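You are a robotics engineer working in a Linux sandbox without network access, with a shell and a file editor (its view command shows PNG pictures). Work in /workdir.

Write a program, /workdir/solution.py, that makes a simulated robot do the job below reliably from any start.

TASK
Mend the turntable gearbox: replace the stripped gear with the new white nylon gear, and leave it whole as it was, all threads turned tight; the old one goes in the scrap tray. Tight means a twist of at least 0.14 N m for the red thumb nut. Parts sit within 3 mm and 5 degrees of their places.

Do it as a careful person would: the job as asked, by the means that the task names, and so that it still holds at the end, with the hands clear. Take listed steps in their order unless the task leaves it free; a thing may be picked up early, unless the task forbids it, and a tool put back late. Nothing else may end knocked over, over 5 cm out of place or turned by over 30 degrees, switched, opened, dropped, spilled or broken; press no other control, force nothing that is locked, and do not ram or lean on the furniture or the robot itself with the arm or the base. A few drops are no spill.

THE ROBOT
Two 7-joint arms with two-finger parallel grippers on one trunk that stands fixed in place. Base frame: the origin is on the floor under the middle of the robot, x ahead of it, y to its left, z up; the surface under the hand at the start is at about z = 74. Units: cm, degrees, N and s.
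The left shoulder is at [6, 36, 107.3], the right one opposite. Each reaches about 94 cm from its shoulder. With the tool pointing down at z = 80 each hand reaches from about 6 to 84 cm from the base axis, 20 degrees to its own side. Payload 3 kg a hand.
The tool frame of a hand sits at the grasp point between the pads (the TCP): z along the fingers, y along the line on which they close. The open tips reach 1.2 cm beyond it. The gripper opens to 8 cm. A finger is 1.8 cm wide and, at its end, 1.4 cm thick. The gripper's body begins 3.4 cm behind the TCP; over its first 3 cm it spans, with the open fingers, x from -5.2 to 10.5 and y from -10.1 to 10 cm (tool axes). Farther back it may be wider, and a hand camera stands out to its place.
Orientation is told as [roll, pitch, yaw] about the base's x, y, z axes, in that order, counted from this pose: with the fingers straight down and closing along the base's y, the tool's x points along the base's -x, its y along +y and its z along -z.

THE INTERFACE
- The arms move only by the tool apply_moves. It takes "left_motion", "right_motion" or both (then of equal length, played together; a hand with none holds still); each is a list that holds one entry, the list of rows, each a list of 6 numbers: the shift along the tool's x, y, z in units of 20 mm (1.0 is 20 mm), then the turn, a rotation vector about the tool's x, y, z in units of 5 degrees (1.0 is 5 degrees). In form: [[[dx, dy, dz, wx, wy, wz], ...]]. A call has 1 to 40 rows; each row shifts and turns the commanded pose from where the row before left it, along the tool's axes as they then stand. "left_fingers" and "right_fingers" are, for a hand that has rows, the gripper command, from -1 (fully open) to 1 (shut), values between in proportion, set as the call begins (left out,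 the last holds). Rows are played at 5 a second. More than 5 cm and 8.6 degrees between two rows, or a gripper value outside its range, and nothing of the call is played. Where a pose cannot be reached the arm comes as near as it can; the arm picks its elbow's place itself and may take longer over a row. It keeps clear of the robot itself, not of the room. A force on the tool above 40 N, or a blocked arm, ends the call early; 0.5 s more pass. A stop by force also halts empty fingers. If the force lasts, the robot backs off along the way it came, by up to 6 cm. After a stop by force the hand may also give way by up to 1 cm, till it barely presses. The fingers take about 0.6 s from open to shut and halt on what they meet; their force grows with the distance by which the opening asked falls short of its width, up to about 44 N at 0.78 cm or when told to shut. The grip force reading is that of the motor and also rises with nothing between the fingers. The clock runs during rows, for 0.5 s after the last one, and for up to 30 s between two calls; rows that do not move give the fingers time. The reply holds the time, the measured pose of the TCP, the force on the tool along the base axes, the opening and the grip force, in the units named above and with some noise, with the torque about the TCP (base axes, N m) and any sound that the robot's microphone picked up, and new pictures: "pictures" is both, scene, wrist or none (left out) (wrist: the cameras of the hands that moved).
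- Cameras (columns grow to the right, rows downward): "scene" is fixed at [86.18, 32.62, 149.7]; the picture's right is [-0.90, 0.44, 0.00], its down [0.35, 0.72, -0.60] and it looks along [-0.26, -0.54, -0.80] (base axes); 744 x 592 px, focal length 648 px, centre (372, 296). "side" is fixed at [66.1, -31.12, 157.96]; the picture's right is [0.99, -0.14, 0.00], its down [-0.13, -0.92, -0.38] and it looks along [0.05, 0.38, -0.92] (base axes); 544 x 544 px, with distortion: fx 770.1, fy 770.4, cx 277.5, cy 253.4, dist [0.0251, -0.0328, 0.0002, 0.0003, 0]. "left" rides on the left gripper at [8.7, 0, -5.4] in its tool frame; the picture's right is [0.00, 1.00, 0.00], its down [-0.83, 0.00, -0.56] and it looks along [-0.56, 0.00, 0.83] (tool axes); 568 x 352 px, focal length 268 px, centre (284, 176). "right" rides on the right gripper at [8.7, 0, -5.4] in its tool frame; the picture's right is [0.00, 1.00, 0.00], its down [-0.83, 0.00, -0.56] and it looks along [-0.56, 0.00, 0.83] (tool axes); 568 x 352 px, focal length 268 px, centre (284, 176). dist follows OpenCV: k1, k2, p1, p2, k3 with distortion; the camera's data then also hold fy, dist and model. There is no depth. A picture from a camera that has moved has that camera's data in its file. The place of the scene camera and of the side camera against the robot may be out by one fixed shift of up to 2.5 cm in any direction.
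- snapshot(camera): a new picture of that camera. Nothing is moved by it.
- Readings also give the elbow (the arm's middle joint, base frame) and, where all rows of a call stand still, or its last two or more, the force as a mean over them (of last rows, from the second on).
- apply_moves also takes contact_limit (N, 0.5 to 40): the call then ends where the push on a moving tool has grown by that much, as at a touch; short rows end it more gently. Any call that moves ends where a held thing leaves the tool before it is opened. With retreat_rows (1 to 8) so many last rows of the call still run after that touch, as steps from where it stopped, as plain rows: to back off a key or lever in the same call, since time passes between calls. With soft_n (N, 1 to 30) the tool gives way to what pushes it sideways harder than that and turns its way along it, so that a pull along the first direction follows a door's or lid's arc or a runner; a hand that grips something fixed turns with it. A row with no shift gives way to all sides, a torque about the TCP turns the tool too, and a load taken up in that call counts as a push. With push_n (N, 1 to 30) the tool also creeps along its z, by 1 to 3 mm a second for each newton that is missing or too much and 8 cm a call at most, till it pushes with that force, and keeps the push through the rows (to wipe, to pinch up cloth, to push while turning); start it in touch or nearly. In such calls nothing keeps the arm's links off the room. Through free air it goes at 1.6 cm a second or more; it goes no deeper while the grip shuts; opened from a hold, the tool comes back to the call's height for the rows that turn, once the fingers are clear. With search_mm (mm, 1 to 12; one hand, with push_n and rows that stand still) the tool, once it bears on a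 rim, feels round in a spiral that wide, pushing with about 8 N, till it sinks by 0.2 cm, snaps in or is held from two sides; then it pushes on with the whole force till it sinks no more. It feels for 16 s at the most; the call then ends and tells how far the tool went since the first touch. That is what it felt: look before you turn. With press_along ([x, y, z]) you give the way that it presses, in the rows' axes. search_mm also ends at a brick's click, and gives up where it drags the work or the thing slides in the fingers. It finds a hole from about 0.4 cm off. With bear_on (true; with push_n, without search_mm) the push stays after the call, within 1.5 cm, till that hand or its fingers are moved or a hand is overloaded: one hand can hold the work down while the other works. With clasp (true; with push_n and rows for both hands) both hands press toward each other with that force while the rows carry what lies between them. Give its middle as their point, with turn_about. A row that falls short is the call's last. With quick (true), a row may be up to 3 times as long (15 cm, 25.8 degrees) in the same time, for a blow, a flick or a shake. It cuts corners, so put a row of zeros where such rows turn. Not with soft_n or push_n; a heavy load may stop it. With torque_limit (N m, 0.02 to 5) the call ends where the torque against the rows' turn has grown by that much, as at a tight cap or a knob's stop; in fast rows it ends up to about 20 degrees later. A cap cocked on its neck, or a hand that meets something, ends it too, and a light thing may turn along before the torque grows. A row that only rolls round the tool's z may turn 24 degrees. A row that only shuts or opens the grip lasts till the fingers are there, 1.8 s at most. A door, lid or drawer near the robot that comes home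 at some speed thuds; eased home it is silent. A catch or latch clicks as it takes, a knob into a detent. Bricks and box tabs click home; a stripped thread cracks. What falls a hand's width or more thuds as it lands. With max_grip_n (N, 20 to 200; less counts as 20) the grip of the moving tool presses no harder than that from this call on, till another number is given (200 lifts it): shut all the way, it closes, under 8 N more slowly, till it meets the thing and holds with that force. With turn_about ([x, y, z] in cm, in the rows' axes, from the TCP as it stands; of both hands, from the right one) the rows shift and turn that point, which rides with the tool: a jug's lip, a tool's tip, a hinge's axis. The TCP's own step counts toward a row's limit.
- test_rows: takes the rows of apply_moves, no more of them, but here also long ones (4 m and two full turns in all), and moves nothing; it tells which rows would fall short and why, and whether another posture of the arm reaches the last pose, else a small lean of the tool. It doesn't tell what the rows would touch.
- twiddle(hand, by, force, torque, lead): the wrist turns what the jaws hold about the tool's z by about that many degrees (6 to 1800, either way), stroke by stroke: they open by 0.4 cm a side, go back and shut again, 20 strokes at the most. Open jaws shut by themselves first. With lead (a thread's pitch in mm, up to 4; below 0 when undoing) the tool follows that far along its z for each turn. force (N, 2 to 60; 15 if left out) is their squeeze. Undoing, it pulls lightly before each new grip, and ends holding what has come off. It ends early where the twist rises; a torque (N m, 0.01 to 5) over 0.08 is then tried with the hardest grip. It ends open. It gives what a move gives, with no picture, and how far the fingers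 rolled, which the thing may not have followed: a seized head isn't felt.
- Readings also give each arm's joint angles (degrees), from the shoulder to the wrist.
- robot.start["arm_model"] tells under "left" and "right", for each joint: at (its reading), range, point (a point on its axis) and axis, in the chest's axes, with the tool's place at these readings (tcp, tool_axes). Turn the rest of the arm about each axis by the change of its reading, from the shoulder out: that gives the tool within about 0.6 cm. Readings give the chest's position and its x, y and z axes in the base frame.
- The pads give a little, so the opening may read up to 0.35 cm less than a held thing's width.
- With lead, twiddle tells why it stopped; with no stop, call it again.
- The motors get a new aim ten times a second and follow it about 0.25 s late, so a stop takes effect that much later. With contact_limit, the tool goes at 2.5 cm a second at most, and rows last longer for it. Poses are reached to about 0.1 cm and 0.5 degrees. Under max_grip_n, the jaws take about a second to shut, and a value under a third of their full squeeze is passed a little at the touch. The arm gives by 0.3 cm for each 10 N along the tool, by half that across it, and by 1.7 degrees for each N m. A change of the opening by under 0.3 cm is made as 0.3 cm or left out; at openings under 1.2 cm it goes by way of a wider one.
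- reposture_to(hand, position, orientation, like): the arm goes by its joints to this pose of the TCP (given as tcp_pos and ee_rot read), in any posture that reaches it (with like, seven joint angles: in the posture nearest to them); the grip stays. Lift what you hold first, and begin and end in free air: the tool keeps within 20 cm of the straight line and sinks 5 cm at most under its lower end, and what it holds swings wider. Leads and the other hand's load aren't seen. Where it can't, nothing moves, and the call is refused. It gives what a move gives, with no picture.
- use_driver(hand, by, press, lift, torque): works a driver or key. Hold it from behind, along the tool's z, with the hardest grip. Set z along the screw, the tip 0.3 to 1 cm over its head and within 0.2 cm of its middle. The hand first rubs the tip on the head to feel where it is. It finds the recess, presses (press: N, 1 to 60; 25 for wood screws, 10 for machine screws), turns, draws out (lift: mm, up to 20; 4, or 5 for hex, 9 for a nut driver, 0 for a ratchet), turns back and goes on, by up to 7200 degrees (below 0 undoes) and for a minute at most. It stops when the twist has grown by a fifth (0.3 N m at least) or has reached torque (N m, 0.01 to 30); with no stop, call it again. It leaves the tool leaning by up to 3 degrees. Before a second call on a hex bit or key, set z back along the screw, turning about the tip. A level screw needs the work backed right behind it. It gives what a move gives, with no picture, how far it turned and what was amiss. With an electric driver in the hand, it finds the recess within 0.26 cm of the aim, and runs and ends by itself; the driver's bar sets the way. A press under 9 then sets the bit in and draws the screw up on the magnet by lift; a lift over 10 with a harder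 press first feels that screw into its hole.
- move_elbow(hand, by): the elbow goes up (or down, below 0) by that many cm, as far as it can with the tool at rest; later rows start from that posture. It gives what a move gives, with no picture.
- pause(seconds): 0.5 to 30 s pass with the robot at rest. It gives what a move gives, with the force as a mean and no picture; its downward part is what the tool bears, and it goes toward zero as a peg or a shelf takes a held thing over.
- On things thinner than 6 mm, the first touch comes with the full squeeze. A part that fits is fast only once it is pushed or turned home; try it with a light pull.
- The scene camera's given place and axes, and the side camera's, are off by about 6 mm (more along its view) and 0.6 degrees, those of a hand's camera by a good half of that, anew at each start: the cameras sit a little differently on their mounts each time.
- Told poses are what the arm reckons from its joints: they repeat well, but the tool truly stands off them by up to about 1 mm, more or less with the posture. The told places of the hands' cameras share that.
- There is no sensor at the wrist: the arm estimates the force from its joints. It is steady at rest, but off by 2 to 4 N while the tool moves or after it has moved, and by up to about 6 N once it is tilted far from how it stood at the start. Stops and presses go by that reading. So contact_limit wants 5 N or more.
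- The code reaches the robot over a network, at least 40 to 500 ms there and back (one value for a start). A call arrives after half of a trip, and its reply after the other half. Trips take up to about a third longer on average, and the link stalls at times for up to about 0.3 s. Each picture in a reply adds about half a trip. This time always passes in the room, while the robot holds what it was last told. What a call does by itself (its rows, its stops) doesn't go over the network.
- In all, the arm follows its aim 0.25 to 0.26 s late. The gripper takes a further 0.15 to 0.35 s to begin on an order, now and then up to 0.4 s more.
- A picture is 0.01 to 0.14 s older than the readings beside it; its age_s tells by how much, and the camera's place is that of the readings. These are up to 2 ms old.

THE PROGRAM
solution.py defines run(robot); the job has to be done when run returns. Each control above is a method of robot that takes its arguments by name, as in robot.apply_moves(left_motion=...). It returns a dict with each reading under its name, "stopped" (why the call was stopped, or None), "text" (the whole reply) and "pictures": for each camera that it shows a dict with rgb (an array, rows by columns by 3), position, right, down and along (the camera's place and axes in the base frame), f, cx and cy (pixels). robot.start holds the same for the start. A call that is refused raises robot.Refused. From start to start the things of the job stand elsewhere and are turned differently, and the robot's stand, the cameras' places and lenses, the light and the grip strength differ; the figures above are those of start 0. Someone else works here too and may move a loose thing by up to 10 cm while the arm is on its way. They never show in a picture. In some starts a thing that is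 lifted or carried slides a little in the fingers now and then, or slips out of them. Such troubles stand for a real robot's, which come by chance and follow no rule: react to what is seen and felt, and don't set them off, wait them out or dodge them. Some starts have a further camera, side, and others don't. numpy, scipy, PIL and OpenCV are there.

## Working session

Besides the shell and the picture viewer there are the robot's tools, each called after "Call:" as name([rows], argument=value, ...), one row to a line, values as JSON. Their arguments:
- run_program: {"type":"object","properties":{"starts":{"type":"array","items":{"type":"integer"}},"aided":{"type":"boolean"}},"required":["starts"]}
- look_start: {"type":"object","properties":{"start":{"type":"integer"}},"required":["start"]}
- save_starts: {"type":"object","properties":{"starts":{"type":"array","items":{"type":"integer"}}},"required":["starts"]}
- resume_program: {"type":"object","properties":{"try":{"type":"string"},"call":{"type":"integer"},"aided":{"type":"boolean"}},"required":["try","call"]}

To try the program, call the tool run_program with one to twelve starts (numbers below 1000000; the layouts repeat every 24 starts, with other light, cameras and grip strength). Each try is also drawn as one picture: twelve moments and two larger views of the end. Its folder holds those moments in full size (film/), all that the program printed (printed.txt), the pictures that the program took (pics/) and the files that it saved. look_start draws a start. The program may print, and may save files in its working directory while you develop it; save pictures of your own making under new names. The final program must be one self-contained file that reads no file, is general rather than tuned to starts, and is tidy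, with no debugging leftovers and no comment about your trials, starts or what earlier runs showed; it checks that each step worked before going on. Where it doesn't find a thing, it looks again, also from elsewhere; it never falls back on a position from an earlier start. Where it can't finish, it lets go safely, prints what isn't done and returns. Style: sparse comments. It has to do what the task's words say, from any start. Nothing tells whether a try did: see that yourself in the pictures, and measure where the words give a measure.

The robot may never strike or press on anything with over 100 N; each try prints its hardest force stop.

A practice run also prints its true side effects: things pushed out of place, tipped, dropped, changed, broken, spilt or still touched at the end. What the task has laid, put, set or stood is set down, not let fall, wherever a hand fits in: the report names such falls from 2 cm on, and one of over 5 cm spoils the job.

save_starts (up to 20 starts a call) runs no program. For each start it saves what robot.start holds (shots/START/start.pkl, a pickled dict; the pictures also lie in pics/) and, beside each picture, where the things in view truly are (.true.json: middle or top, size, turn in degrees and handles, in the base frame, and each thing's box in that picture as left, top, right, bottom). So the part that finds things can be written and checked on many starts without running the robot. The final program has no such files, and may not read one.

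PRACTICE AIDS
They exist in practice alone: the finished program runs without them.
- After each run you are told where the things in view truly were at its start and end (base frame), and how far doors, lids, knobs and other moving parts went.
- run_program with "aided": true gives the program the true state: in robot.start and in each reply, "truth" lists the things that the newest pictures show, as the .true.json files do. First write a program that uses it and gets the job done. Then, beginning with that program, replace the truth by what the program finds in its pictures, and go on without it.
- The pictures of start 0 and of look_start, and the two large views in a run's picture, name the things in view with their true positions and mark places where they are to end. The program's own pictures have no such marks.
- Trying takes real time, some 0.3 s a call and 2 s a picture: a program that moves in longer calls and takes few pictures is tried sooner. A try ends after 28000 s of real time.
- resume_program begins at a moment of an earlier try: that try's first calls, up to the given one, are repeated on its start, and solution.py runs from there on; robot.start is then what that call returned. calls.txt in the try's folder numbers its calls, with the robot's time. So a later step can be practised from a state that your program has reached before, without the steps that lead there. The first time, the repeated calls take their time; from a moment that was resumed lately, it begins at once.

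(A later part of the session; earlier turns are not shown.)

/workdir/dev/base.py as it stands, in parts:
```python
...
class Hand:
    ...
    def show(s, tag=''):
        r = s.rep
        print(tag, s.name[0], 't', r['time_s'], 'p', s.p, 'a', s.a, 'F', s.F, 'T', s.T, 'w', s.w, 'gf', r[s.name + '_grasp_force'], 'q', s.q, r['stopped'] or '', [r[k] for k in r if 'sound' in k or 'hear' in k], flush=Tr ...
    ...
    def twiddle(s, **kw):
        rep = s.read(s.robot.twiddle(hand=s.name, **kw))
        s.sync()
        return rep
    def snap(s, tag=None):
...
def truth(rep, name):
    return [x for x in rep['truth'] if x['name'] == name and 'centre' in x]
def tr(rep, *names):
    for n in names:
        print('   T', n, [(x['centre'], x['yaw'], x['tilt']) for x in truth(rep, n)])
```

```bash
cd /workdir && ls && ls dev runs && cat dev/base.py && nproc && free -g
```

```text
dev
pics
runs
shots
solution.py
start0
summ.py
summ.txt
v
dev:
base.py
e1.py
e2.py
e3.py
e4.py
e5.py
e6.py
e7.py
e8.py
e9.py
mont.py

runs:
003_start1
004_start1
005_start1
006_start1
006_start2
006_start3
006_start4
007_start1
008_start1
009_start1
010_start1
011_start0
011_start1
011_start10
011_start11
011_start2
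011_start3
011_start4
011_start5
011_start6
011_start7
011_start8
011_start9
import numpy as np, cv2, pickle, time
from scipy.spatial.transform import Rotation as Rot
np.set_printoptions(precision=3, suppress=True, linewidth=200)

DOWN = np.diag([-1.0, 1.0, -1.0])

def ori(yaw=0.0, pitch=0.0, roll=0.0):
    return Rot.from_euler('xyz', [roll, pitch, yaw], degrees=True).as_matrix() @ DOWN

def wrap(a, mid=0.0):
    return (a - mid + 180.0) % 360.0 - 180.0 + mid

class Hand:
    def __init__(s, robot, name):
        s.robot, s.name = robot, name
        s.side = 1 if name == 'left' else -1
        s.read(robot.start)
        s.sync()
    def read(s, rep):
        n = s.name
        s.rep = rep
        s.p = np.array(rep[n + '_tcp_pos'], float)
        roll, pitch, yaw = rep[n + '_ee_rot']
        s.q = np.array(rep[n + '_joint angles'], float)
        s.a = np.array([wrap(yaw, s.side * (s.q[6] - 25.0)), pitch, roll])
        s.R = ori(*s.a)
        s.w = rep[n + '_grip_width']
        s.F = np.array(rep[n + '_force'], float)
        s.T = np.array(rep[n + '_torque'], float)
        return rep
    def sync(s):
        s.cp, s.ca = s.p.copy(), s.a.copy()
    def show(s, tag=''):
        r = s.rep
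        print(tag, s.name[0], 't', r['time_s'], 'p', s.p, 'a', s.a, 'F', s.F, 'T', s.T, 'w', s.w, 'gf', r[s.name + '_grasp_force'], 'q', s.q, r['stopped'] or '', [r[k] for k in r if 'sound' in k or 'hear' in k], flush=True)
    def path(s, poses, width=None, **kw):
        rows, p, R = [], s.cp, ori(*s.ca)
        for p1, a1 in poses:
            R1 = ori(*a1)
            rv = Rot.from_matrix(R.T @ R1).as_rotvec(degrees=True)
            rows.append([float(v) for v in (*(R.T @ (p1 - p) / 2.0), *(rv / 5.0))])
            p, R = p1, R1
        for i in range(0, len(rows), 40):
            args = {s.name + '_motion': [rows[i:i + 40]]}
            if width is not None:
                args[s.name + '_fingers'] = float(1 - width / 4.0)
            rep = s.read(s.robot.apply_moves(**args, **kw))
            if rep['stopped'] or 'push_n' in kw:
                s.sync()
                return rep
        s.cp, s.ca = np.array(poses[-1][0], float), np.array(poses[-1][1], float)
        return rep
    def line(s, p0, a0, p1, a1, step, turn):
        n = int(max(1, np.ceil(np.linalg.norm(p1 - p0) / step - 1e-6), np.ceil(np.abs(a1 - a0).sum() / turn - 1e-6)))
        return [(p0 + (p1 - p0) * k / n, a0 + (a1 - a0) * k / n) for k in range(1, n + 1)]
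    def go(s, p=None, yaw=None, pitch=0.0, step=2.5, turn=8.0, **kw):
        p = s.cp if p is None else np.array(p, float)
        a = np.array([s.ca[0] if yaw is None else yaw, pitch, 0.0])
        return s.path(s.line(s.cp, s.ca, p, a, step, turn), **kw)
    def z(s, z, **kw):
        return s.go([*s.cp[:2], z], **kw)
    def settle(s, p, yaw=None, tol=0.025, tries=6):
        p = np.array(p, float)
        yaw = s.ca[0] if yaw is None else yaw
        a = np.array([yaw, 0, 0.0])
        s.go(p, yaw, step=1.0)
        for i in range(tries):
            if np.linalg.norm((s.p - p)[:2]) < tol and abs(s.p[2] - p[2]) < 0.06 and np.abs(s.a - a).max() < 0.35:
                break
            s.cp += 0.6 * (s.p - s.cp); s.ca += 0.6 * (s.a - s.ca)
            s.path([(p + [0, 0, 0.25], a), (p + [0, 0, 0.1], a), (p, a)])
        return i
    def grip(s, width, n=1, **kw):
        return s.path([(s.cp, s.ca)] * n, width=width, **kw)
    def twiddle(s, **kw):
        rep = s.read(s.robot.twiddle(hand=s.name, **kw))
        s.sync()
        return rep
    def snap(s, tag=None):
        rep = s.robot.snapshot(camera=s.name)
        pic = rep['pictures'][s.name]
        s.truth = rep
        if tag:
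            pickle.dump((pic, s.p, s.R, rep.get('truth'), s.w), open(tag + '.pkl', 'wb'))
            cv2.imwrite(tag + '.png', pic['rgb'][:, :, ::-1])
        return pic

def truth(rep, name):
    return [x for x in rep['truth'] if x['name'] == name and 'centre' in x]
def tr(rep, *names):
    for n in names:
        print('   T', n, [(x['centre'], x['yaw'], x['tilt']) for x in truth(rep, n)])
2
               total        used        free      shared  buff/cache   available
Mem:               3           0           3           0           0           3
Swap:              0           0           0
```

```bash
cd /workdir && cat dev/e9.py && cat dev/mont.py && cat summ.txt | head -60
```

```text
def run(robot):
    t0 = time.time()
    L, H = Hand(robot, 'left'), Hand(robot, 'right')
    known = {}
    def T(rep):
        for x in rep['truth']:
            if 'centre' in x and x['name'] != 'red thumb nut':
                if x['name'] in known and not (x['name'] == 'white nylon gear' and L.w < 2) and np.linalg.norm(np.subtract(x['centre'], known[x['name']]['centre'])) > 0.5 and 'teal' not in x['name']:
                    print('MOVED', x['name'], known[x['name']]['centre'], known[x['name']]['yaw'], x['centre'], x['yaw'], x['tilt'], L.rep['time_s'], H.rep['time_s'])
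                known[x['name']] = x
    T(robot.start)
    c = np.array(known['gearbox cover']['centre']); yaw = known['gearbox cover']['yaw']
    def near(h, p, lim=76):
        sh = np.array([6, 36 * h.side]); d = p[:2] - sh; n = np.linalg.norm(d)
        return sh + d * min(1, lim / n)
    for h in (H, L):
        p = near(h, c)
        h.go([p[0] - 8, p[1], 100], 0); h.snap(h.name[0] + 'o'); T(h.truth)
        for k, y in enumerate([-50, 10, 70, 130, 190]):
            h.go([*p, 86], -h.side * y); h.snap(h.name[0] + 'v%d' % k); T(h.truth)
        h.go([*p, 90], 0)
        h.go([52, 30 * h.side, 100], 0)
    for k in range(3):
        g = np.array(known['white nylon gear']['centre'])
        if np.hypot(g[0] - 6, g[1] - 36) > 79.95: print('far'); break
        L.go([*g[:2], 84], 0, width=3); L.snap('g%d' % k); T(L.truth)
        g = np.array(known['white nylon gear']['centre'])
        L.go([*g[:2], 80], 0); L.z(76.15, contact_limit=8); L.show('at')
        L.grip(0, max_grip_n=30)
        for j, p in enumerate([[*g[:2], 79], [*g[:2], 84], [g[0] - 8, g[1], 84], [g[0] - 8, g[1] - 5, 85], [*g[:2], 84], [*g[:2], 78]]):
            L.go(p); L.snap('c%d%d' % (k, j)); T(L.truth)
            x = known['white nylon gear']
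            print('   held', np.array(x['centre']) - L.p, x['yaw'], x['tilt'], L.w, L.rep['stopped'] or '', [l for l in L.rep['text'].split('\n') if not l.startswith(('left', 'right', 'chest', 'time'))])
            if L.w < 1: break
        else:
            L.z(75.5, step=0.15, contact_limit=6)
        L.grip(3); L.z(84); L.snap('e%d' % k); T(L.truth)
    print('real', time.time() - t0)
import sys,cv2,numpy as np
out=sys.argv[1]; cols=int(sys.argv[2]); sc=float(sys.argv[3]); fs=sys.argv[4:]
ims=[]
for f in fs:
    im=cv2.imread(f); im=cv2.resize(im,None,fx=sc,fy=sc,interpolation=cv2.INTER_CUBIC)
    cv2.putText(im,f.split('/')[-1],(5,20),0,0.6,(0,255,255),2); ims.append(im)
h=max(i.shape[0] for i in ims); w=max(i.shape[1] for i in ims)
ims=[np.pad(i,((0,h-i.shape[0]),(0,w-i.shape[1]),(0,0))) for i in ims]
while len(ims)%cols: ims.append(np.zeros_like(ims[0]))
cv2.imwrite(out,np.vstack([np.hstack(ims[i:i+cols]) for i in range(0,len(ims),cols)]))
== 0 ['scene', 'right', 'left', 'side'] [57.08, 14.54, 100.26] [57.89, -25.14, 109.05] [0.0, 0.01, 107.29] [ 86.18  32.62 149.7 ]
    black gear (83.1, -5.9, 78.4) [3.1, 3.1, 2.0] 3.0 [77.4, 79.4]
    blue t-shirt (74.5, 28.4, 76.6) None None None
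    brass gear (76.4, -6.3, 78.4) [2.9, 2.9, 2.0] 3.0 [77.4, 79.4]
    gearbox case (79.3, -4.3, 77.4) [17.0, 10.4, 6.8] 3.0 [74.0, 80.8]
    gearbox cover (79.4, -6.1, 79.8) [17.0, 4.4, 0.6] 3.0 [79.5, 80.1]
    orange t-shirt (76.5, -36.5, 76.6) None None None
    rack jaw (88.5, 7.5, 76.5) [6.2, 2.8, 5.0] 165.0 [74.0, 79.0]
    red thumb nut (72.2, -6.5, 80.9) [2.2, 2.2, 1.6] 3.0 [80.1, 81.7]
    red thumb nut (86.6, -5.8, 80.9) [2.2, 2.2, 1.6] 3.0 [80.1, 81.7]
    scrap tray (79.2, -19.2, 75.4) [11.0, 8.5, 2.8] -90.0 [74.0, 76.8]
    stripped gear (79.7, -6.1, 78.4) [3.5, 3.5, 2.0] 3.0 [77.4, 79.4]
    white nylon gear (76.8, 10.8, 75.0) [3.5, 3.5, 2.0] -8.0 [74.0, 76.0]
== 1 ['scene', 'right', 'left', 'side'] [53.03, 22.41, 109.6] [47.86, -24.79, 107.7] [0.01, 0.0, 107.3] [ 93.64 -39.12 145.15]
    black gear (69.7, -6.7, 78.4) [3.1, 3.1, 2.0] -15.0 [77.4, 79.4]
    blue t-shirt (74.5, 28.4, 76.6) None None None
    brass gear (63.2, -5.0, 78.4) [2.9, 2.9, 2.0] -15.0 [77.4, 79.4]
    gearbox case (66.6, -4.0, 77.4) [17.0, 10.4, 6.8] -15.0 [74.0, 80.8]
    gearbox cover (66.1, -5.8, 79.8) [17.0, 4.4, 0.6] -15.0 [79.5, 80.1]
    orange t-shirt (76.5, -36.5, 76.6) None None None
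    red thumb nut (59.2, -3.9, 80.9) [2.2, 2.2, 1.6] -15.0 [80.1, 81.7]
    red thumb nut (73.1, -7.6, 80.9) [2.2, 2.2, 1.6] -15.0 [80.1, 81.7]
    scrap tray (71.9, -18.5, 75.4) [11.0, 8.5, 2.8] -88.0 [74.0, 76.8]
    stripped gear (66.4, -5.8, 78.4) [3.5, 3.5, 2.0] -15.0 [77.4, 79.4]
    white nylon gear (78.6, 9.5, 75.0) [3.5, 3.5, 2.0] 0.0 [74.0, 76.0]
== 2 ['scene', 'right', 'left', 'side'] [57.34, 17.81, 106.55] [59.45, -30.34, 99.89] [-0.0, -0.01, 107.27] [ 90.98 -41.45 149.05]
    black gear (70.0, -3.3, 78.4) [3.1, 3.1, 2.0] -14.0 [77.4, 79.4]
    blue t-shirt (74.5, 28.4, 76.6) None None None
    brass gear (63.4, -1.7, 78.4) [2.9, 2.9, 2.0] -14.0 [77.4, 79.4]
    gearbox case (66.8, -0.7, 77.4) [17.0, 10.4, 6.8] -14.0 [74.0, 80.8]
    gearbox cover (66.4, -2.5, 79.8) [17.0, 4.4, 0.6] -14.0 [79.5, 80.1]
    orange t-shirt (76.5, -36.5, 76.6) None None None
    rack jaw (88.5, 7.5, 76.5) [6.2, 2.8, 5.0] 165.0 [74.0, 79.0]
    red thumb nut (59.4, -0.8, 80.9) [2.2, 2.2, 1.6] -14.0 [80.1, 81.7]
    red thumb nut (73.4, -4.1, 80.9) [2.2, 2.2, 1.6] -14.0 [80.1, 81.7]
    scrap tray (70.7, -14.8, 75.4) [11.0, 8.5, 2.8] 15.0 [74.0, 76.8]
    stripped gear (66.7, -2.5, 78.4) [3.5, 3.5, 2.0] -14.0 [77.4, 79.4]
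    white nylon gear (75.5, 11.2, 75.0) [3.5, 3.5, 2.0] 19.0 [74.0, 76.0]
== 3 ['scene', 'right', 'left', 'side'] [55.61, 22.09, 107.13] [59.94, -29.35, 101.37] [0.01, 0.01, 107.31] [ 80.19  48.02 137.83]
    black gear (65.6, 6.0, 78.4) [3.1, 3.1, 2.0] 58.0 [77.4, 79.4]
    blue t-shirt (74.5, 28.4, 76.6) None None None
    brass gear (62.1, 0.3, 78.4) [2.9, 2.9, 2.0] 58.0 [77.4, 79.4]
    gearbox case (62.1, 3.8, 77.4) [17.0, 10.4, 6.8] 58.0 [74.0, 80.8]
    gearbox cover (63.7, 2.8, 79.8) [17.0, 4.4, 0.6] 58.0 [79.5, 80.1]
    orange t-shirt (76.5, -36.5, 76.6) None None None
    red thumb nut (59.9, -3.3, 80.9) [2.2, 2.2, 1.6] 58.0 [80.1, 81.7]
    red thumb nut (67.5, 9.0, 80.9) [2.2, 2.2, 1.6] 58.0 [80.1, 81.7]
    scrap tray (71.8, -16.4, 75.4) [11.0, 8.5, 2.8] -21.0 [74.0, 76.8]
    stripped gear (63.8, 3.1, 78.4) [3.5, 3.5, 2.0] 58.0 [77.4, 79.4]
    white nylon gear (77.9, 7.6, 75.0) [3.5, 3.5, 2.0] 14.0 [74.0, 76.0]
== 4 ['scene', 'right', 'left', 'side'] [49.43, 22.77, 106.95] [58.38, -23.21, 100.22] [-0.01, -0.0, 107.31] [111.01   9.97 154.28]
    black gear (74.6, 3.2, 78.4) [3.1, 3.1, 2.0] -32.0 [77.4, 79.4]
    brass gear (68.9, 6.7, 78.4) [2.9, 2.9, 2.0] -32.0 [77.4, 79.4]
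    gearbox case (72.4, 6.7, 77.4) [17.0, 10.4, 6.8] -32.0 [74.0, 80.8]
    gearbox cover (71.5, 5.2, 79.8) [17.0, 4.4, 0.6] -32.0 [79.5, 80.1]
    orange t-shirt (81.5, -26.5, 76.6) None None None
    red thumb nut (65.3, 8.9, 80.9) [2.2, 2.2, 1.6] -32.0 [80.1, 81.7]
    red thumb nut (77.6, 1.4, 80.9) [2.2, 2.2, 1.6] -32.0 [80.1, 81.7]
    scrap tray (74.1, -12.0, 75.4) [11.0, 8.5, 2.8] -106.0 [74.0, 76.8]
    stripped gear (71.7, 5.0, 78.4) [3.5, 3.5, 2.0] -32.0 [77.4, 79.4]
```

```bash
cd /workdir && python - <<'E'
import pickle,json,glob
for s in range(24):
    t=json.load(open(glob.glob(f'shots/{s}/pics/*scene*.true.json')[0]))
    if s==0: print(type(t), t if isinstance(t,dict) and len(str(t))<300 else str(t)[:900])
    T=t if isinstance(t,list) else t.get('things',t)
    d={}
    for x in T: d.setdefault(x['name'],[]).append(x)
    def f(n):
        return ' '.join('(%.1f,%.1f,%s)'%(*(x.get('centre') or x.get('top'))[:2],x.get('yaw')) for x in d.get(n,[]))
    print(s,'cov',f('gearbox cover'),'gear',f('white nylon gear'),'tray',f('scrap tray'),'| ',[(n,f(n)) for n in d if 'shirt' in n or 'rack' in n])
E
ls v; ls runs/011_start0
```

```text
<class 'dict'> {'time_s': 0.0, 'things': [{'name': 'gearbox case', 'centre': [79.3, -4.3, 77.4], 'size': [17.0, 10.4, 6.8], 'yaw': 3.0, 'tilt': 0, 'foot_top_z': [74.0, 80.8], 'box': [216, 360, 364, 469]}, {'name': 'brass gear', 'centre': [76.4, -6.3, 78.4], 'size': [2.9, 2.9, 2.0], 'yaw': 3.0, 'tilt': 0, 'foot_top_z': [77.4, 79.4], 'box': [299, 380, 325, 406]}, {'name': 'white nylon gear', 'centre': [76.8, 10.8, 75.0], 'size': [3.5, 3.5, 2.0], 'yaw': -8.0, 'tilt': 0, 'foot_top_z': [74.0, 76.0], 'box': [352, 511, 385, 547]}, {'name': 'black gear', 'centre': [83.1, -5.9, 78.4], 'size': [3.1, 3.1, 2.0], 'yaw': 3.0, 'tilt': 0, 'foot_top_z':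 [77.4, 79.4], 'box': [248, 403, 276, 431]}, {'name': 'gearbox cover', 'centre': [79.4, -6.1, 79.8], 'size': [17.0, 4.4, 0.6], 'yaw': 3.0, 'tilt': 0, 'foot_top_z': [79.5, 80.1], 'box': [216, 354, 357, 441]}, {'name': 'red thumb nut', 'centre': [72.2, -6.5, 80.9], 'size':
0 cov (79.4,-6.1,3.0) gear (76.8,10.8,-8.0) tray (79.2,-19.2,-90.0) (79.2,-19.2,-90.0) |  [('blue t-shirt', '(74.5,28.4,None)'), ('rack jaw', '(88.5,7.5,165.0)'), ('orange t-shirt', '(76.5,-36.5,None)')]
1 cov (66.1,-5.8,-15.0) gear (78.6,9.5,0.0) tray (71.9,-18.5,-88.0) (71.9,-18.5,-88.0) |  [('blue t-shirt', '(74.5,28.4,None)'), ('orange t-shirt', '(76.5,-36.5,None)')]
2 cov (66.4,-2.5,-14.0) gear (75.5,11.2,19.0) tray (70.7,-14.8,15.0) (70.7,-14.8,15.0) |  [('orange t-shirt', '(76.5,-36.5,None)'), ('blue t-shirt', '(74.5,28.4,None)'), ('rack jaw', '(88.5,7.5,165.0)')]
3 cov (63.7,2.8,58.0) gear (77.9,7.6,14.0) tray (71.8,-16.4,-21.0) (71.8,-16.4,-21.0) |  [('orange t-shirt', '(76.5,-36.5,None)'), ('blue t-shirt', '(74.5,28.4,None)')]
4 cov (71.5,5.2,-32.0) gear (84.1,21.1,13.0) tray (74.1,-12.0,-106.0) (74.1,-12.0,-106.0) |  [('orange t-shirt', '(81.5,-26.5,None)')]
5 cov (66.3,-11.4,-17.0) gear (77.2,7.3,-25.0) tray (73.8,-24.7,-93.0) (73.8,-24.7,-93.0) |  [('orange t-shirt', '(76.5,-41.5,None)'), ('blue t-shirt', '(74.5,23.4,None)'), ('rack jaw', '(88.5,2.5,165.0)')]
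6 cov (69.4,8.0,3.0) gear (79.7,22.9,-24.0) tray (77.7,-6.1,83.0) (77.7,-6.1,83.0) |  [('orange t-shirt', '(76.5,-26.5,None)'), ('blue t-shirt', '(74.5,38.4,None)')]
7 cov (74.1,-8.1,-1.0) gear (76.1,4.4,-5.0) tray (72.2,-22.1,-85.0) (72.2,-22.1,-85.0) |  [('blue t-shirt', '(74.5,23.4,None)'), ('orange t-shirt', '(76.5,-41.5,None)')]
8 cov (74.5,0.3,-8.0) gear (76.2,16.4,-16.0) tray (69.2,-14.0,-122.0) (69.2,-14.0,-122.0) |  [('blue t-shirt', '(74.5,33.4,None)'), ('orange t-shirt', '(76.5,-31.5,None)')]
9 cov (64.9,-5.4,21.0) gear (77.8,13.9,25.0) tray (69.0,-22.2,-96.0) (69.0,-22.2,-96.0) |  [('blue t-shirt', '(74.5,28.4,None)'), ('rack jaw', '(88.5,7.5,165.0)'), ('orange t-shirt', '(76.5,-36.5,None)'), ('folded teal t-shirt', '(73.4,53.1,-89.0) (73.7,52.3,-91.0)')]
10 cov (74.3,-6.7,0.0) gear (81.1,8.6,1.0) tray (75.3,-18.1,-96.0) (75.3,-18.1,-96.0) |  [('blue t-shirt', '(79.5,28.4,None)'), ('rack jaw', '(93.5,7.5,165.0)')]
11 cov (73.6,-10.4,34.0) gear (79.4,5.0,-14.0) tray (74.1,-28.5,-88.0) (74.1,-28.5,-88.0) |  [('orange t-shirt', '(81.5,-41.5,None)'), ('blue t-shirt', '(79.5,23.4,None)'), ('folded teal t-shirt', '(78.4,48.1,-89.0) (78.7,47.3,-91.0)')]
12 cov (76.6,4.1,18.0) gear (73.8,19.2,-24.0) tray (74.3,-9.6,-95.0) (74.3,-9.6,-95.0) |  [('orange t-shirt', '(76.5,-26.5,None)'), ('blue t-shirt', '(74.5,38.4,None)'), ('rack jaw', '(88.5,17.5,165.0)')]
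13 cov (67.2,8.8,6.0) gear (79.1,22.2,-2.0) tray (77.8,-5.0,41.0) (77.8,-5.0,41.0) |  [('blue t-shirt', '(74.5,38.4,None)'), ('orange t-shirt', '(76.5,-26.5,None)')]
14 cov (66.6,-0.2,-11.0) gear (78.4,14.4,-32.0) tray (72.1,-15.2,-95.0) (72.1,-15.2,-95.0) |  [('orange t-shirt', '(76.5,-31.5,None)'), ('blue t-shirt', '(74.5,33.4,None)'), ('rack jaw', '(88.5,12.5,165.0)')]
15 cov (68.0,1.6,-8.0) gear (73.8,17.3,-25.0) tray (71.3,-13.5,-92.0) (71.3,-13.5,-92.0) |  [('blue t-shirt', '(74.5,33.4,None)'), ('rack jaw', '(88.5,12.5,165.0)'), ('orange t-shirt', '(76.5,-31.5,None)'), ('folded teal t-shirt', '(73.4,58.1,-89.0) (73.7,57.3,-91.0)')]
16 cov (77.0,-0.8,1.0) gear (79.5,18.7,2.0) tray (68.5,-14.5,-104.0) (68.5,-14.5,-104.0) |  [('orange t-shirt', '(76.5,-31.5,None)'), ('blue t-shirt', '(74.5,33.4,None)')]
17 cov (69.5,-3.8,11.0) gear (74.4,13.9,-16.0) tray (69.9,-17.2,-79.0) (69.9,-17.2,-79.0) |  [('orange t-shirt', '(76.5,-36.5,None)'), ('blue t-shirt', '(74.5,28.4,None)')]
18 cov (66.8,-6.6,-5.0) gear (74.1,14.4,2.0) tray (71.7,-20.4,-95.0) (71.7,-20.4,-95.0) |  [('orange t-shirt', '(76.5,-36.5,None)'), ('blue t-shirt', '(74.5,28.4,None)')]
19 cov (70.5,-5.6,23.0) gear (72.6,8.4,-33.0) tray (68.3,-20.2,-82.0) (68.3,-20.2,-82.0) |  [('orange t-shirt', '(76.5,-36.5,None)'), ('blue t-shirt', '(74.5,28.4,None)'), ('rack jaw', '(88.5,7.5,165.0)')]
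20 cov (75.2,-7.0,-1.0) gear (76.3,6.0,8.0) tray (83.3,-20.8,-100.0) (83.3,-20.8,-100.0) |  [('blue t-shirt', '(79.5,23.4,None)'), ('orange t-shirt', '(81.5,-41.5,None)'), ('folded teal t-shirt', '(78.4,48.1,-89.0) (78.7,47.3,-91.0)')]
21 cov (66.7,-0.8,21.0) gear (73.5,14.5,-22.0) tray (68.2,-17.2,-72.0) (68.2,-17.2,-72.0) |  [('blue t-shirt', '(74.5,33.4,None)'), ('orange t-shirt', '(76.5,-31.5,None)'), ('folded teal t-shirt', '(73.4,58.1,-89.0) (73.7,57.3,-91.0)'), ('rack jaw', '(88.5,12.5,165.0)')]
22 cov (68.5,-10.9,5.0) gear (74.3,6.4,-11.0) tray (68.9,-28.2,-97.0) (68.9,-28.2,-97.0) |  [('blue t-shirt', '(74.5,23.4,None)'), ('folded teal t-shirt', '(73.4,48.1,-89.0) (73.7,47.3,-91.0)'), ('rack jaw', '(88.5,2.5,165.0)')]
23 cov (65.7,3.4,10.0) gear (75.1,23.8,-16.0) tray (68.1,-12.4,-89.0) (68.1,-12.4,-89.0) |  [('blue t-shirt', '(74.5,38.4,None)'), ('orange t-shirt', '(76.5,-26.5,None)'), ('rack jaw', '(88.5,17.5,165.0)')]
m.png
m2.png
scene0.png
scene1.png
scene2.png
scene3.png
c00.pkl
c00.png
c01.pkl
c01.png
c02.pkl
c02.png
c03.pkl
c03.png
c04.pkl
c04.png
c05.pkl
c05.png
c10.pkl
c10.png
c11.pkl
c11.png
c12.pkl
c12.png
c13.pkl
c13.png
c14.pkl
c14.png
c15.pkl
c15.png
c20.pkl
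c20.png
c21.pkl
c21.png
c22.pkl
c22.png
c23.pkl
c23.png
c24.pkl
c24.png
c25.pkl
c25.png
calls.txt
e0.pkl
e0.png
e1.pkl
e1.png
e2.pkl
e2.png
film
film.png
g0.pkl
g0.png
g1.pkl
g1.png
g2.pkl
g2.png
lo.pkl
lo.png
lv0.pkl
lv0.png
lv1.pkl
lv1.png
lv2.pkl
lv2.png
lv3.pkl
lv3.png
lv4.pkl
lv4.png
pics
printed.txt
ro.pkl
ro.png
rv0.pkl
rv0.png
rv1.pkl
rv1.png
rv2.pkl
rv2.png
rv3.pkl
rv3.png
rv4.pkl
rv4.png
solution.py
```

View /workdir/start0/pics/000_scene.png

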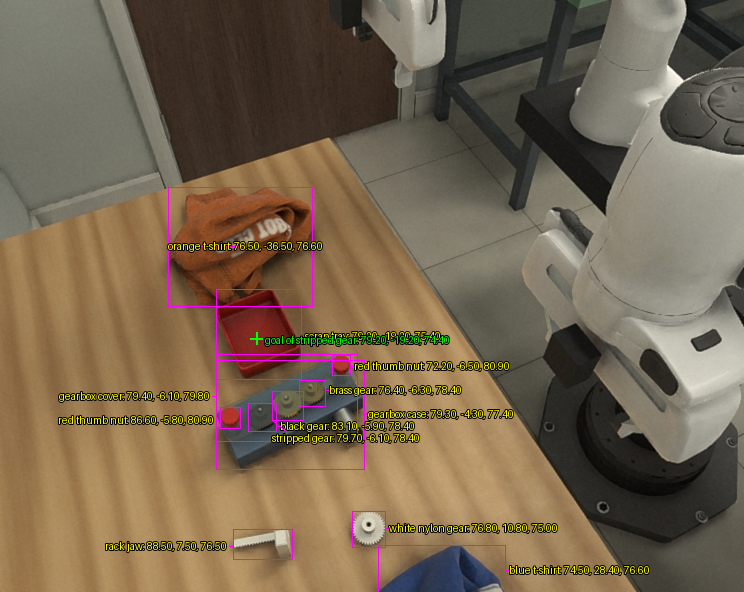

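```bash
cd /workdir && python dev/mont.py v/m.png 3 1.0 runs/011_start0/{ro,rv0,rv1,rv2,rv3,rv4,lo,g0,c01}.png
```

```text
(no output)
```

View /workdir/v/m.png

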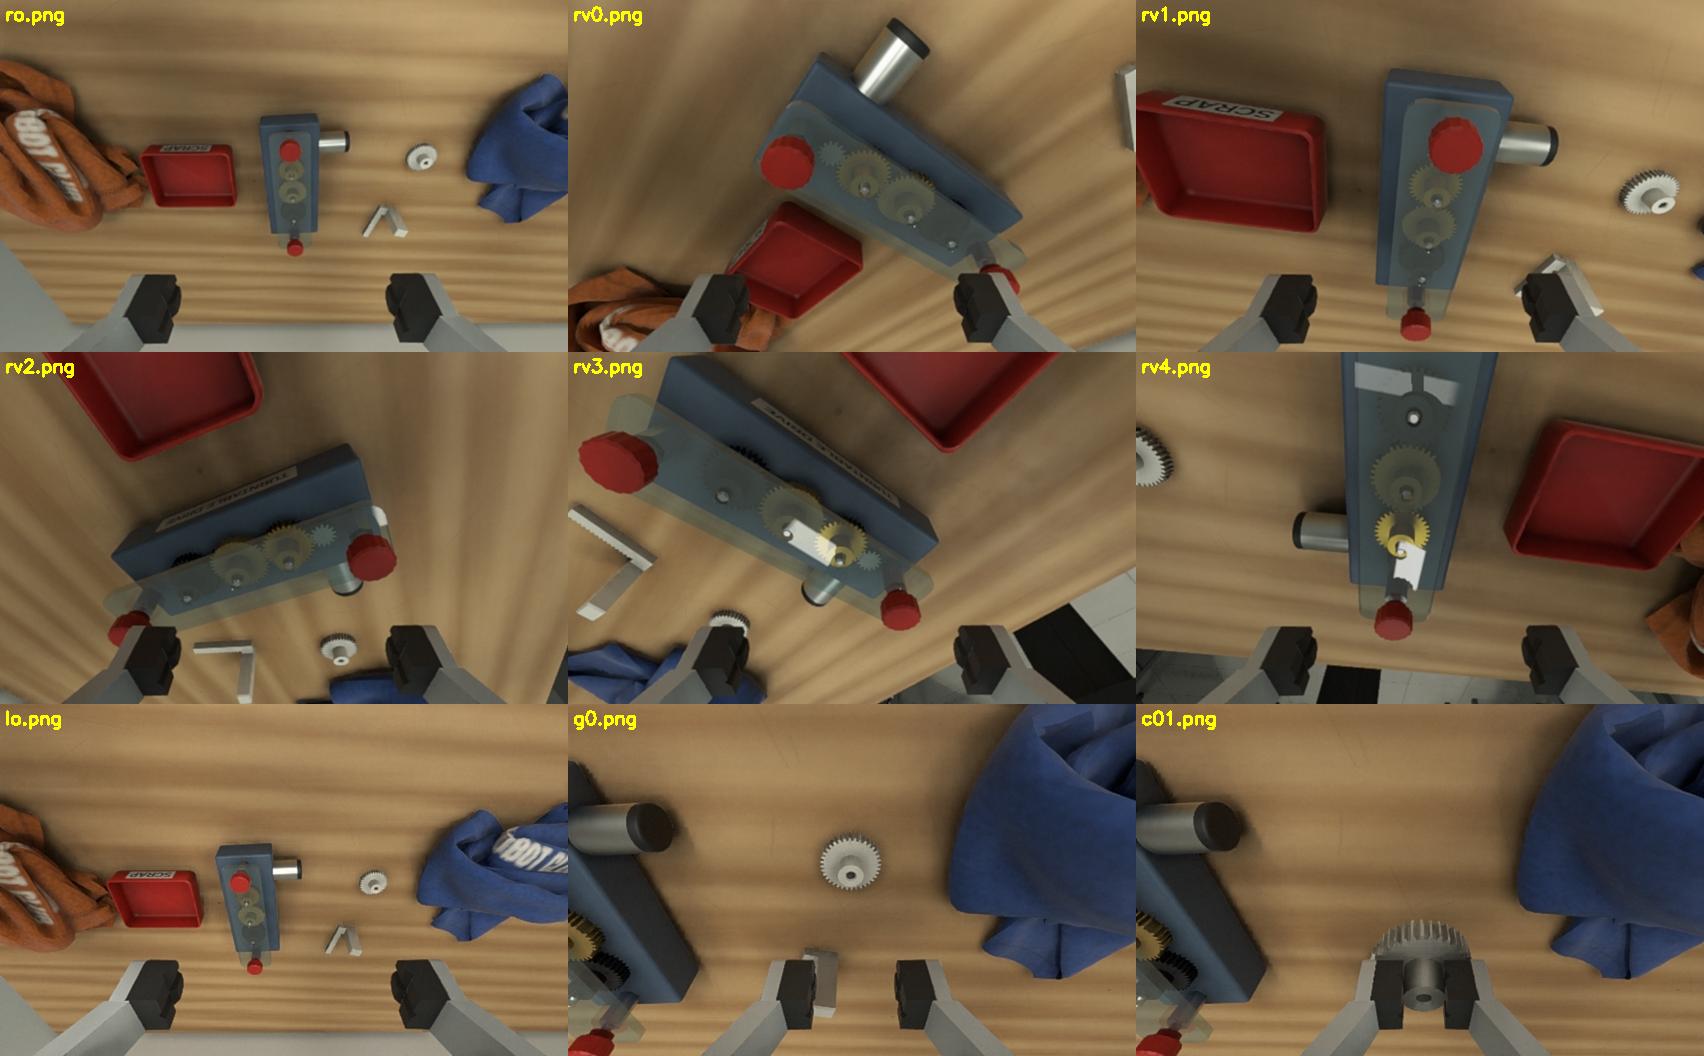

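```bash
cd /workdir && cat dev/e8.py && tail -5 runs/010_start1/calls.txt && cat > dev/e10.py <<'E'
def extra(rep):
    return [l for l in rep['text'].split('\n') if not l.startswith(('left', 'right', 'chest', 'time'))]
def run(robot):
    H = Hand(robot, 'right')
    H.show('start')
    for k in range(3):
        rep = H.twiddle(by=1800, force=20, torque=0.2, lead=1)
        H.show('tw'); print(extra(rep), [k for k in rep if not k.startswith(('left','right'))])
        if rep['stopped']: break
    H.snap('t0'); tr(H.truth, 'red thumb nut', 'gearbox case')
E
cat dev/base.py dev/e10.py > solution.py
```

```text
def run(robot):
    t0 = time.time()
    L, H = Hand(robot, 'left'), Hand(robot, 'right')
    def T(*n):
        r = robot.snapshot(camera='scene'); tr(r, *n); return r
    yaw = -15
    u = np.array([np.cos(np.radians(yaw)), np.sin(np.radians(yaw)), 0]); v = np.cross([0, 0, 1], u)
    L.z(86); L.go([55, 20, 95], 0)
    cv = np.array([66.09, -5.77, 0])
    H.go(cv + [0, 0, 86], yaw)
    H.settle(cv + [0, 0, 82.1] + 0.2 * v, yaw)
    H.z(80.3, step=0.15, contact_limit=6); H.show('touch')
    rep = H.grip(0, n=3, push_n=8, search_mm=5); H.show('search'); print([l for l in rep['text'].split('\n') if not l.startswith(('left', 'right_', 'chest'))])
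    T('gearbox cover', 'gearbox case')
    H.grip(6); H.z(86)
    r = T('gearbox cover', 'gearbox case', 'red thumb nut')
    nuts = sorted([np.array(x['centre']) for x in truth(r, 'red thumb nut')], key=lambda v: v[0])
    H.go([*nuts[0][:2], 84], 0, width=3.6); H.settle([*nuts[0][:2], 75.5]); H.grip(0, max_grip_n=30); H.show(); H.snap('n0')
    H.z(86)
    st = np.array([59.16, -3.92, 0])
    H.go(st + [0, 0, 86], yaw)
    for d in [0 * v, 0.1 * v, -0.1 * v, 0.1 * u, -0.1 * u, 0.2 * v, -0.2 * v, 0.2 * u, -0.2 * u, 0.35 * v]:
        H.settle(st + d + [0, 0, 82.9], yaw)
        if not d.any(): H.snap('n1')
        H.z(81.5, step=0.1, contact_limit=6); print('off %.2f %.2f end %.2f %.2f' % (d @ u, d @ v, (H.p - st) @ u, (H.p - st) @ v), H.p[2], H.F, H.rep['stopped'] is not None)
        T('red thumb nut')
        H.z(83.0, step=0.4)
    H.settle(st + [0, 0, 82.9], 170); H.snap('n2')
    H.z(81.5, step=0.1, contact_limit=6); H.show('touch'); T('red thumb nut')
    z = H.p[2] - 0.1
    H.z(z); H.show('press')
    for k in range(6):
        H.path([(H.cp - [0, 0, 0.1 * 10 * j / 360], H.ca - [10 * j, 0, 0]) for j in range(1, 5)]); H.show('turn'); T('red thumb nut')
    H.z(H.cp[2] + 0.4, step=0.1); H.show('pull'); T('red thumb nut', 'gearbox case')
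    H.z(H.cp[2] - 0.3, step=0.1); H.show('back')
    print('real', time.time() - t0)
253 412.3 s apply_moves
254 412.4 s snapshot
255 413.9 s apply_moves
256 414.0 s snapshot
257 415.2 s apply_moves
```

Call:
resume_program(try="010_start1", call=257, aided=true)

```text
start 1: the program ran to its end; ended at 569 s after 4 calls; force stops 0; side effects: none; picture: runs/012_start1/film.png
truly, at the start (base frame, cm): gearbox case middle [66.6, -4.0, 77.4], turned -15.0 degrees; brass gear middle [63.2, -5.0, 78.4], turned -15.0 degrees; white nylon gear middle [78.6, 9.5, 75.0], turned 0.0 degrees; black gear middle [69.7, -6.7, 78.4], turned -15.0 degrees; gearbox cover middle [66.1, -5.8, 79.8], turned -15.0 degrees; red thumb nut middle [59.2, -3.9, 80.9], turned -15.0 degrees; red thumb nut middle [73.1, -7.6, 80.9], turned -15.0 degrees; stripped gear middle [66.4, -5.8, 78.4], turned -15.0 degrees; scrap tray top [71.9, -18.5, 74.4], turned -88.0 degrees; blue t-shirt middle [74.5, 28.4, 76.6], its own corners (two of the hem, then the upper outer ends) [[65.7, 33.1, 74.2], [77.3, 21.3, 74.2], [79.2, 23.5, 75.6], [72.3, 35.8, 74.1]], the middle of its top edge [85.2, 22.0, 74.8], 20% lying open; scrap tray middle [71.9, -18.5, 75.4], turned -88.0 degrees; orange t-shirt middle [76.5, -36.5, 76.6], its own corners (two of the hem, then the upper outer ends) [[77.9, -26.6, 74.2], [70.8, -41.6, 74.2], [73.5, -42.6, 75.6], [82.7, -31.9, 74.1]], the middle of its top edge [74.1, -48.8, 74.8], 20% lying open
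truly, at the end (base frame, cm): gearbox case middle [66.4, -3.7, 77.4], turned -15.0 degrees; brass gear middle [63.0, -4.7, 78.4], turned -14.0 degrees; white nylon gear middle [78.6, 9.5, 75.0], turned 0.0 degrees; black gear middle [69.5, -6.4, 78.4], turned -14.0 degrees; gearbox cover middle [65.9, -5.5, 79.8], turned -14.0 degrees; red thumb nut middle [59.0, -3.7, 80.9], turned 83.0 degrees; red thumb nut middle [63.1, -15.8, 74.8], turned 24.0 degrees; stripped gear middle [66.2, -5.6, 78.4], turned -14.0 degrees; scrap tray top [71.9, -18.5, 74.4], turned -88.0 degrees; scrap tray middle [71.9, -18.5, 75.4], turned -88.0 degrees; blue t-shirt middle [74.5, 28.4, 76.6], its own corners (two of the hem, then the upper outer ends) [[65.7, 33.1, 74.2], [77.3, 21.3, 74.2], [79.2, 23.5, 75.6], [72.3, 35.8, 74.1]], the middle of its top edge [85.2, 22.0, 74.8], 20% lying open; rack jaw middle [88.5, 7.5, 76.5], turned 165.0 degrees; orange t-shirt middle [76.5, -36.5, 76.6], its own corners (two of the hem, then the upper outer ends) [[77.9, -26.6, 74.2], [70.8, -41.6, 74.2], [73.5, -42.6, 75.6], [82.7, -31.9, 74.1]], the middle of its top edge [74.1, -48.8, 74.8], 20% lying open; folded teal t-shirt middle [73.4, 53.1, 77.1], turned -89.0 degrees; folded teal t-shirt middle [73.7, 52.3, 75.0], turned -91.0 degrees
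start r t 415.2 p [59.1  -3.88 82.18] a [-69.8  -0.4   0. ] F [-0.3  0.  -6.3] T [ 0.01  0.2  -0.03] w 2.07 gf 27.2 q [ 31.1  33.1   0.1 111.1  -0.7  35.8 101.6]  []
tw r t 474.2 p [59.05 -3.81 82.03] a [-100.5    0.2   -0.6] F [1.9 1.3 0.1] T [ 0.14  0.12 -0.04] w 3.28 gf 0.0 q [ 50.4  35.4 -19.7 110.4  19.5  37.8 119. ]  []
['fingers rolled: 930.0', 'strokes: 6'] ['stopped', 'text', 'time_s', 'chest position', 'chest axes', 'fingers rolled', 'strokes', 'truth', 'pictures']
tw r t 534.4 p [59.02 -3.8  81.94] a [-101.2    0.7   -0.4] F [ 0.8  2.8 -1.7] T [-0.14  0.17  0.08] w 3.28 gf 0.0 q [ 51.6  35.6 -20.9 110.7  21.3  37.3 118.3]  []
['fingers rolled: 900.0', 'strokes: 6'] ['stopped', 'text', 'time_s', 'chest position', 'chest axes', 'fingers rolled', 'strokes', 'truth', 'pictures']
tw r t 569.1 p [59.03 -3.86 81.87] a [92.4 -0.3  0. ] F [ 0.2  1.  -1.3] T [-0.03 -0.04  0.03] w 3.28 gf 0.0 q [ 13.9  35.   17.7 111.  -16.5  36.4 -50.5] the twist at the wrist rose to the torque asked for []
['fingers rolled: 223.0', 'strokes: 4', 'stopped: the twist at the wrist rose to the torque asked for'] ['stopped', 'text', 'time_s', 'chest position', 'chest axes', 'fingers rolled', 'strokes', 'truth', 'pictures']
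   T red thumb nut [([59.0, -3.7, 80.9], 83.0, 0), ([63.1, -15.8, 74.8], 24.0, 0)]
   T gearbox case [([66.4, -3.7, 77.4], -15.0, 0)]
```

```bash
cd /workdir && cat runs/012_start1/calls.txt | tail -6; grep -n "gearbox case" runs/010_start1/printed.txt | tail -3; cat > dev/e10.py <<'E'
def extra(rep):
    return [l for l in rep['text'].split('\n') if not l.startswith(('left', 'right', 'chest', 'time'))]
def run(robot):
    H = Hand(robot, 'right')
    for tq in (0.1, 0.14, 0.2, 0.2, 0.25, 0.3, 0.35, 0.4, 0.5, 0.6, 0.8):
        rep = H.twiddle(by=90, force=20, torque=tq, lead=1)
        r = robot.snapshot(camera='scene')
        print(tq, rep['time_s'], H.a, H.T, extra(rep), [(x['centre'], x['yaw']) for x in truth(r, 'red thumb nut') + truth(r, 'gearbox case') if x['centre'][1] > -10])
E
cat dev/base.py dev/e10.py > solution.py
```

```text
256 414.0 s snapshot
257 415.2 s apply_moves
258 474.2 s twiddle
259 534.4 s twiddle
260 569.1 s twiddle
261 569.2 s snapshot
5:   T gearbox case [([66.6, -3.9, 77.4], -15.0, 0)]
7:   T gearbox case [([66.6, -3.9, 77.4], -15.0, 0)]
47:   T gearbox case [([66.5, -3.7, 77.4], -15.0, 0)]
```

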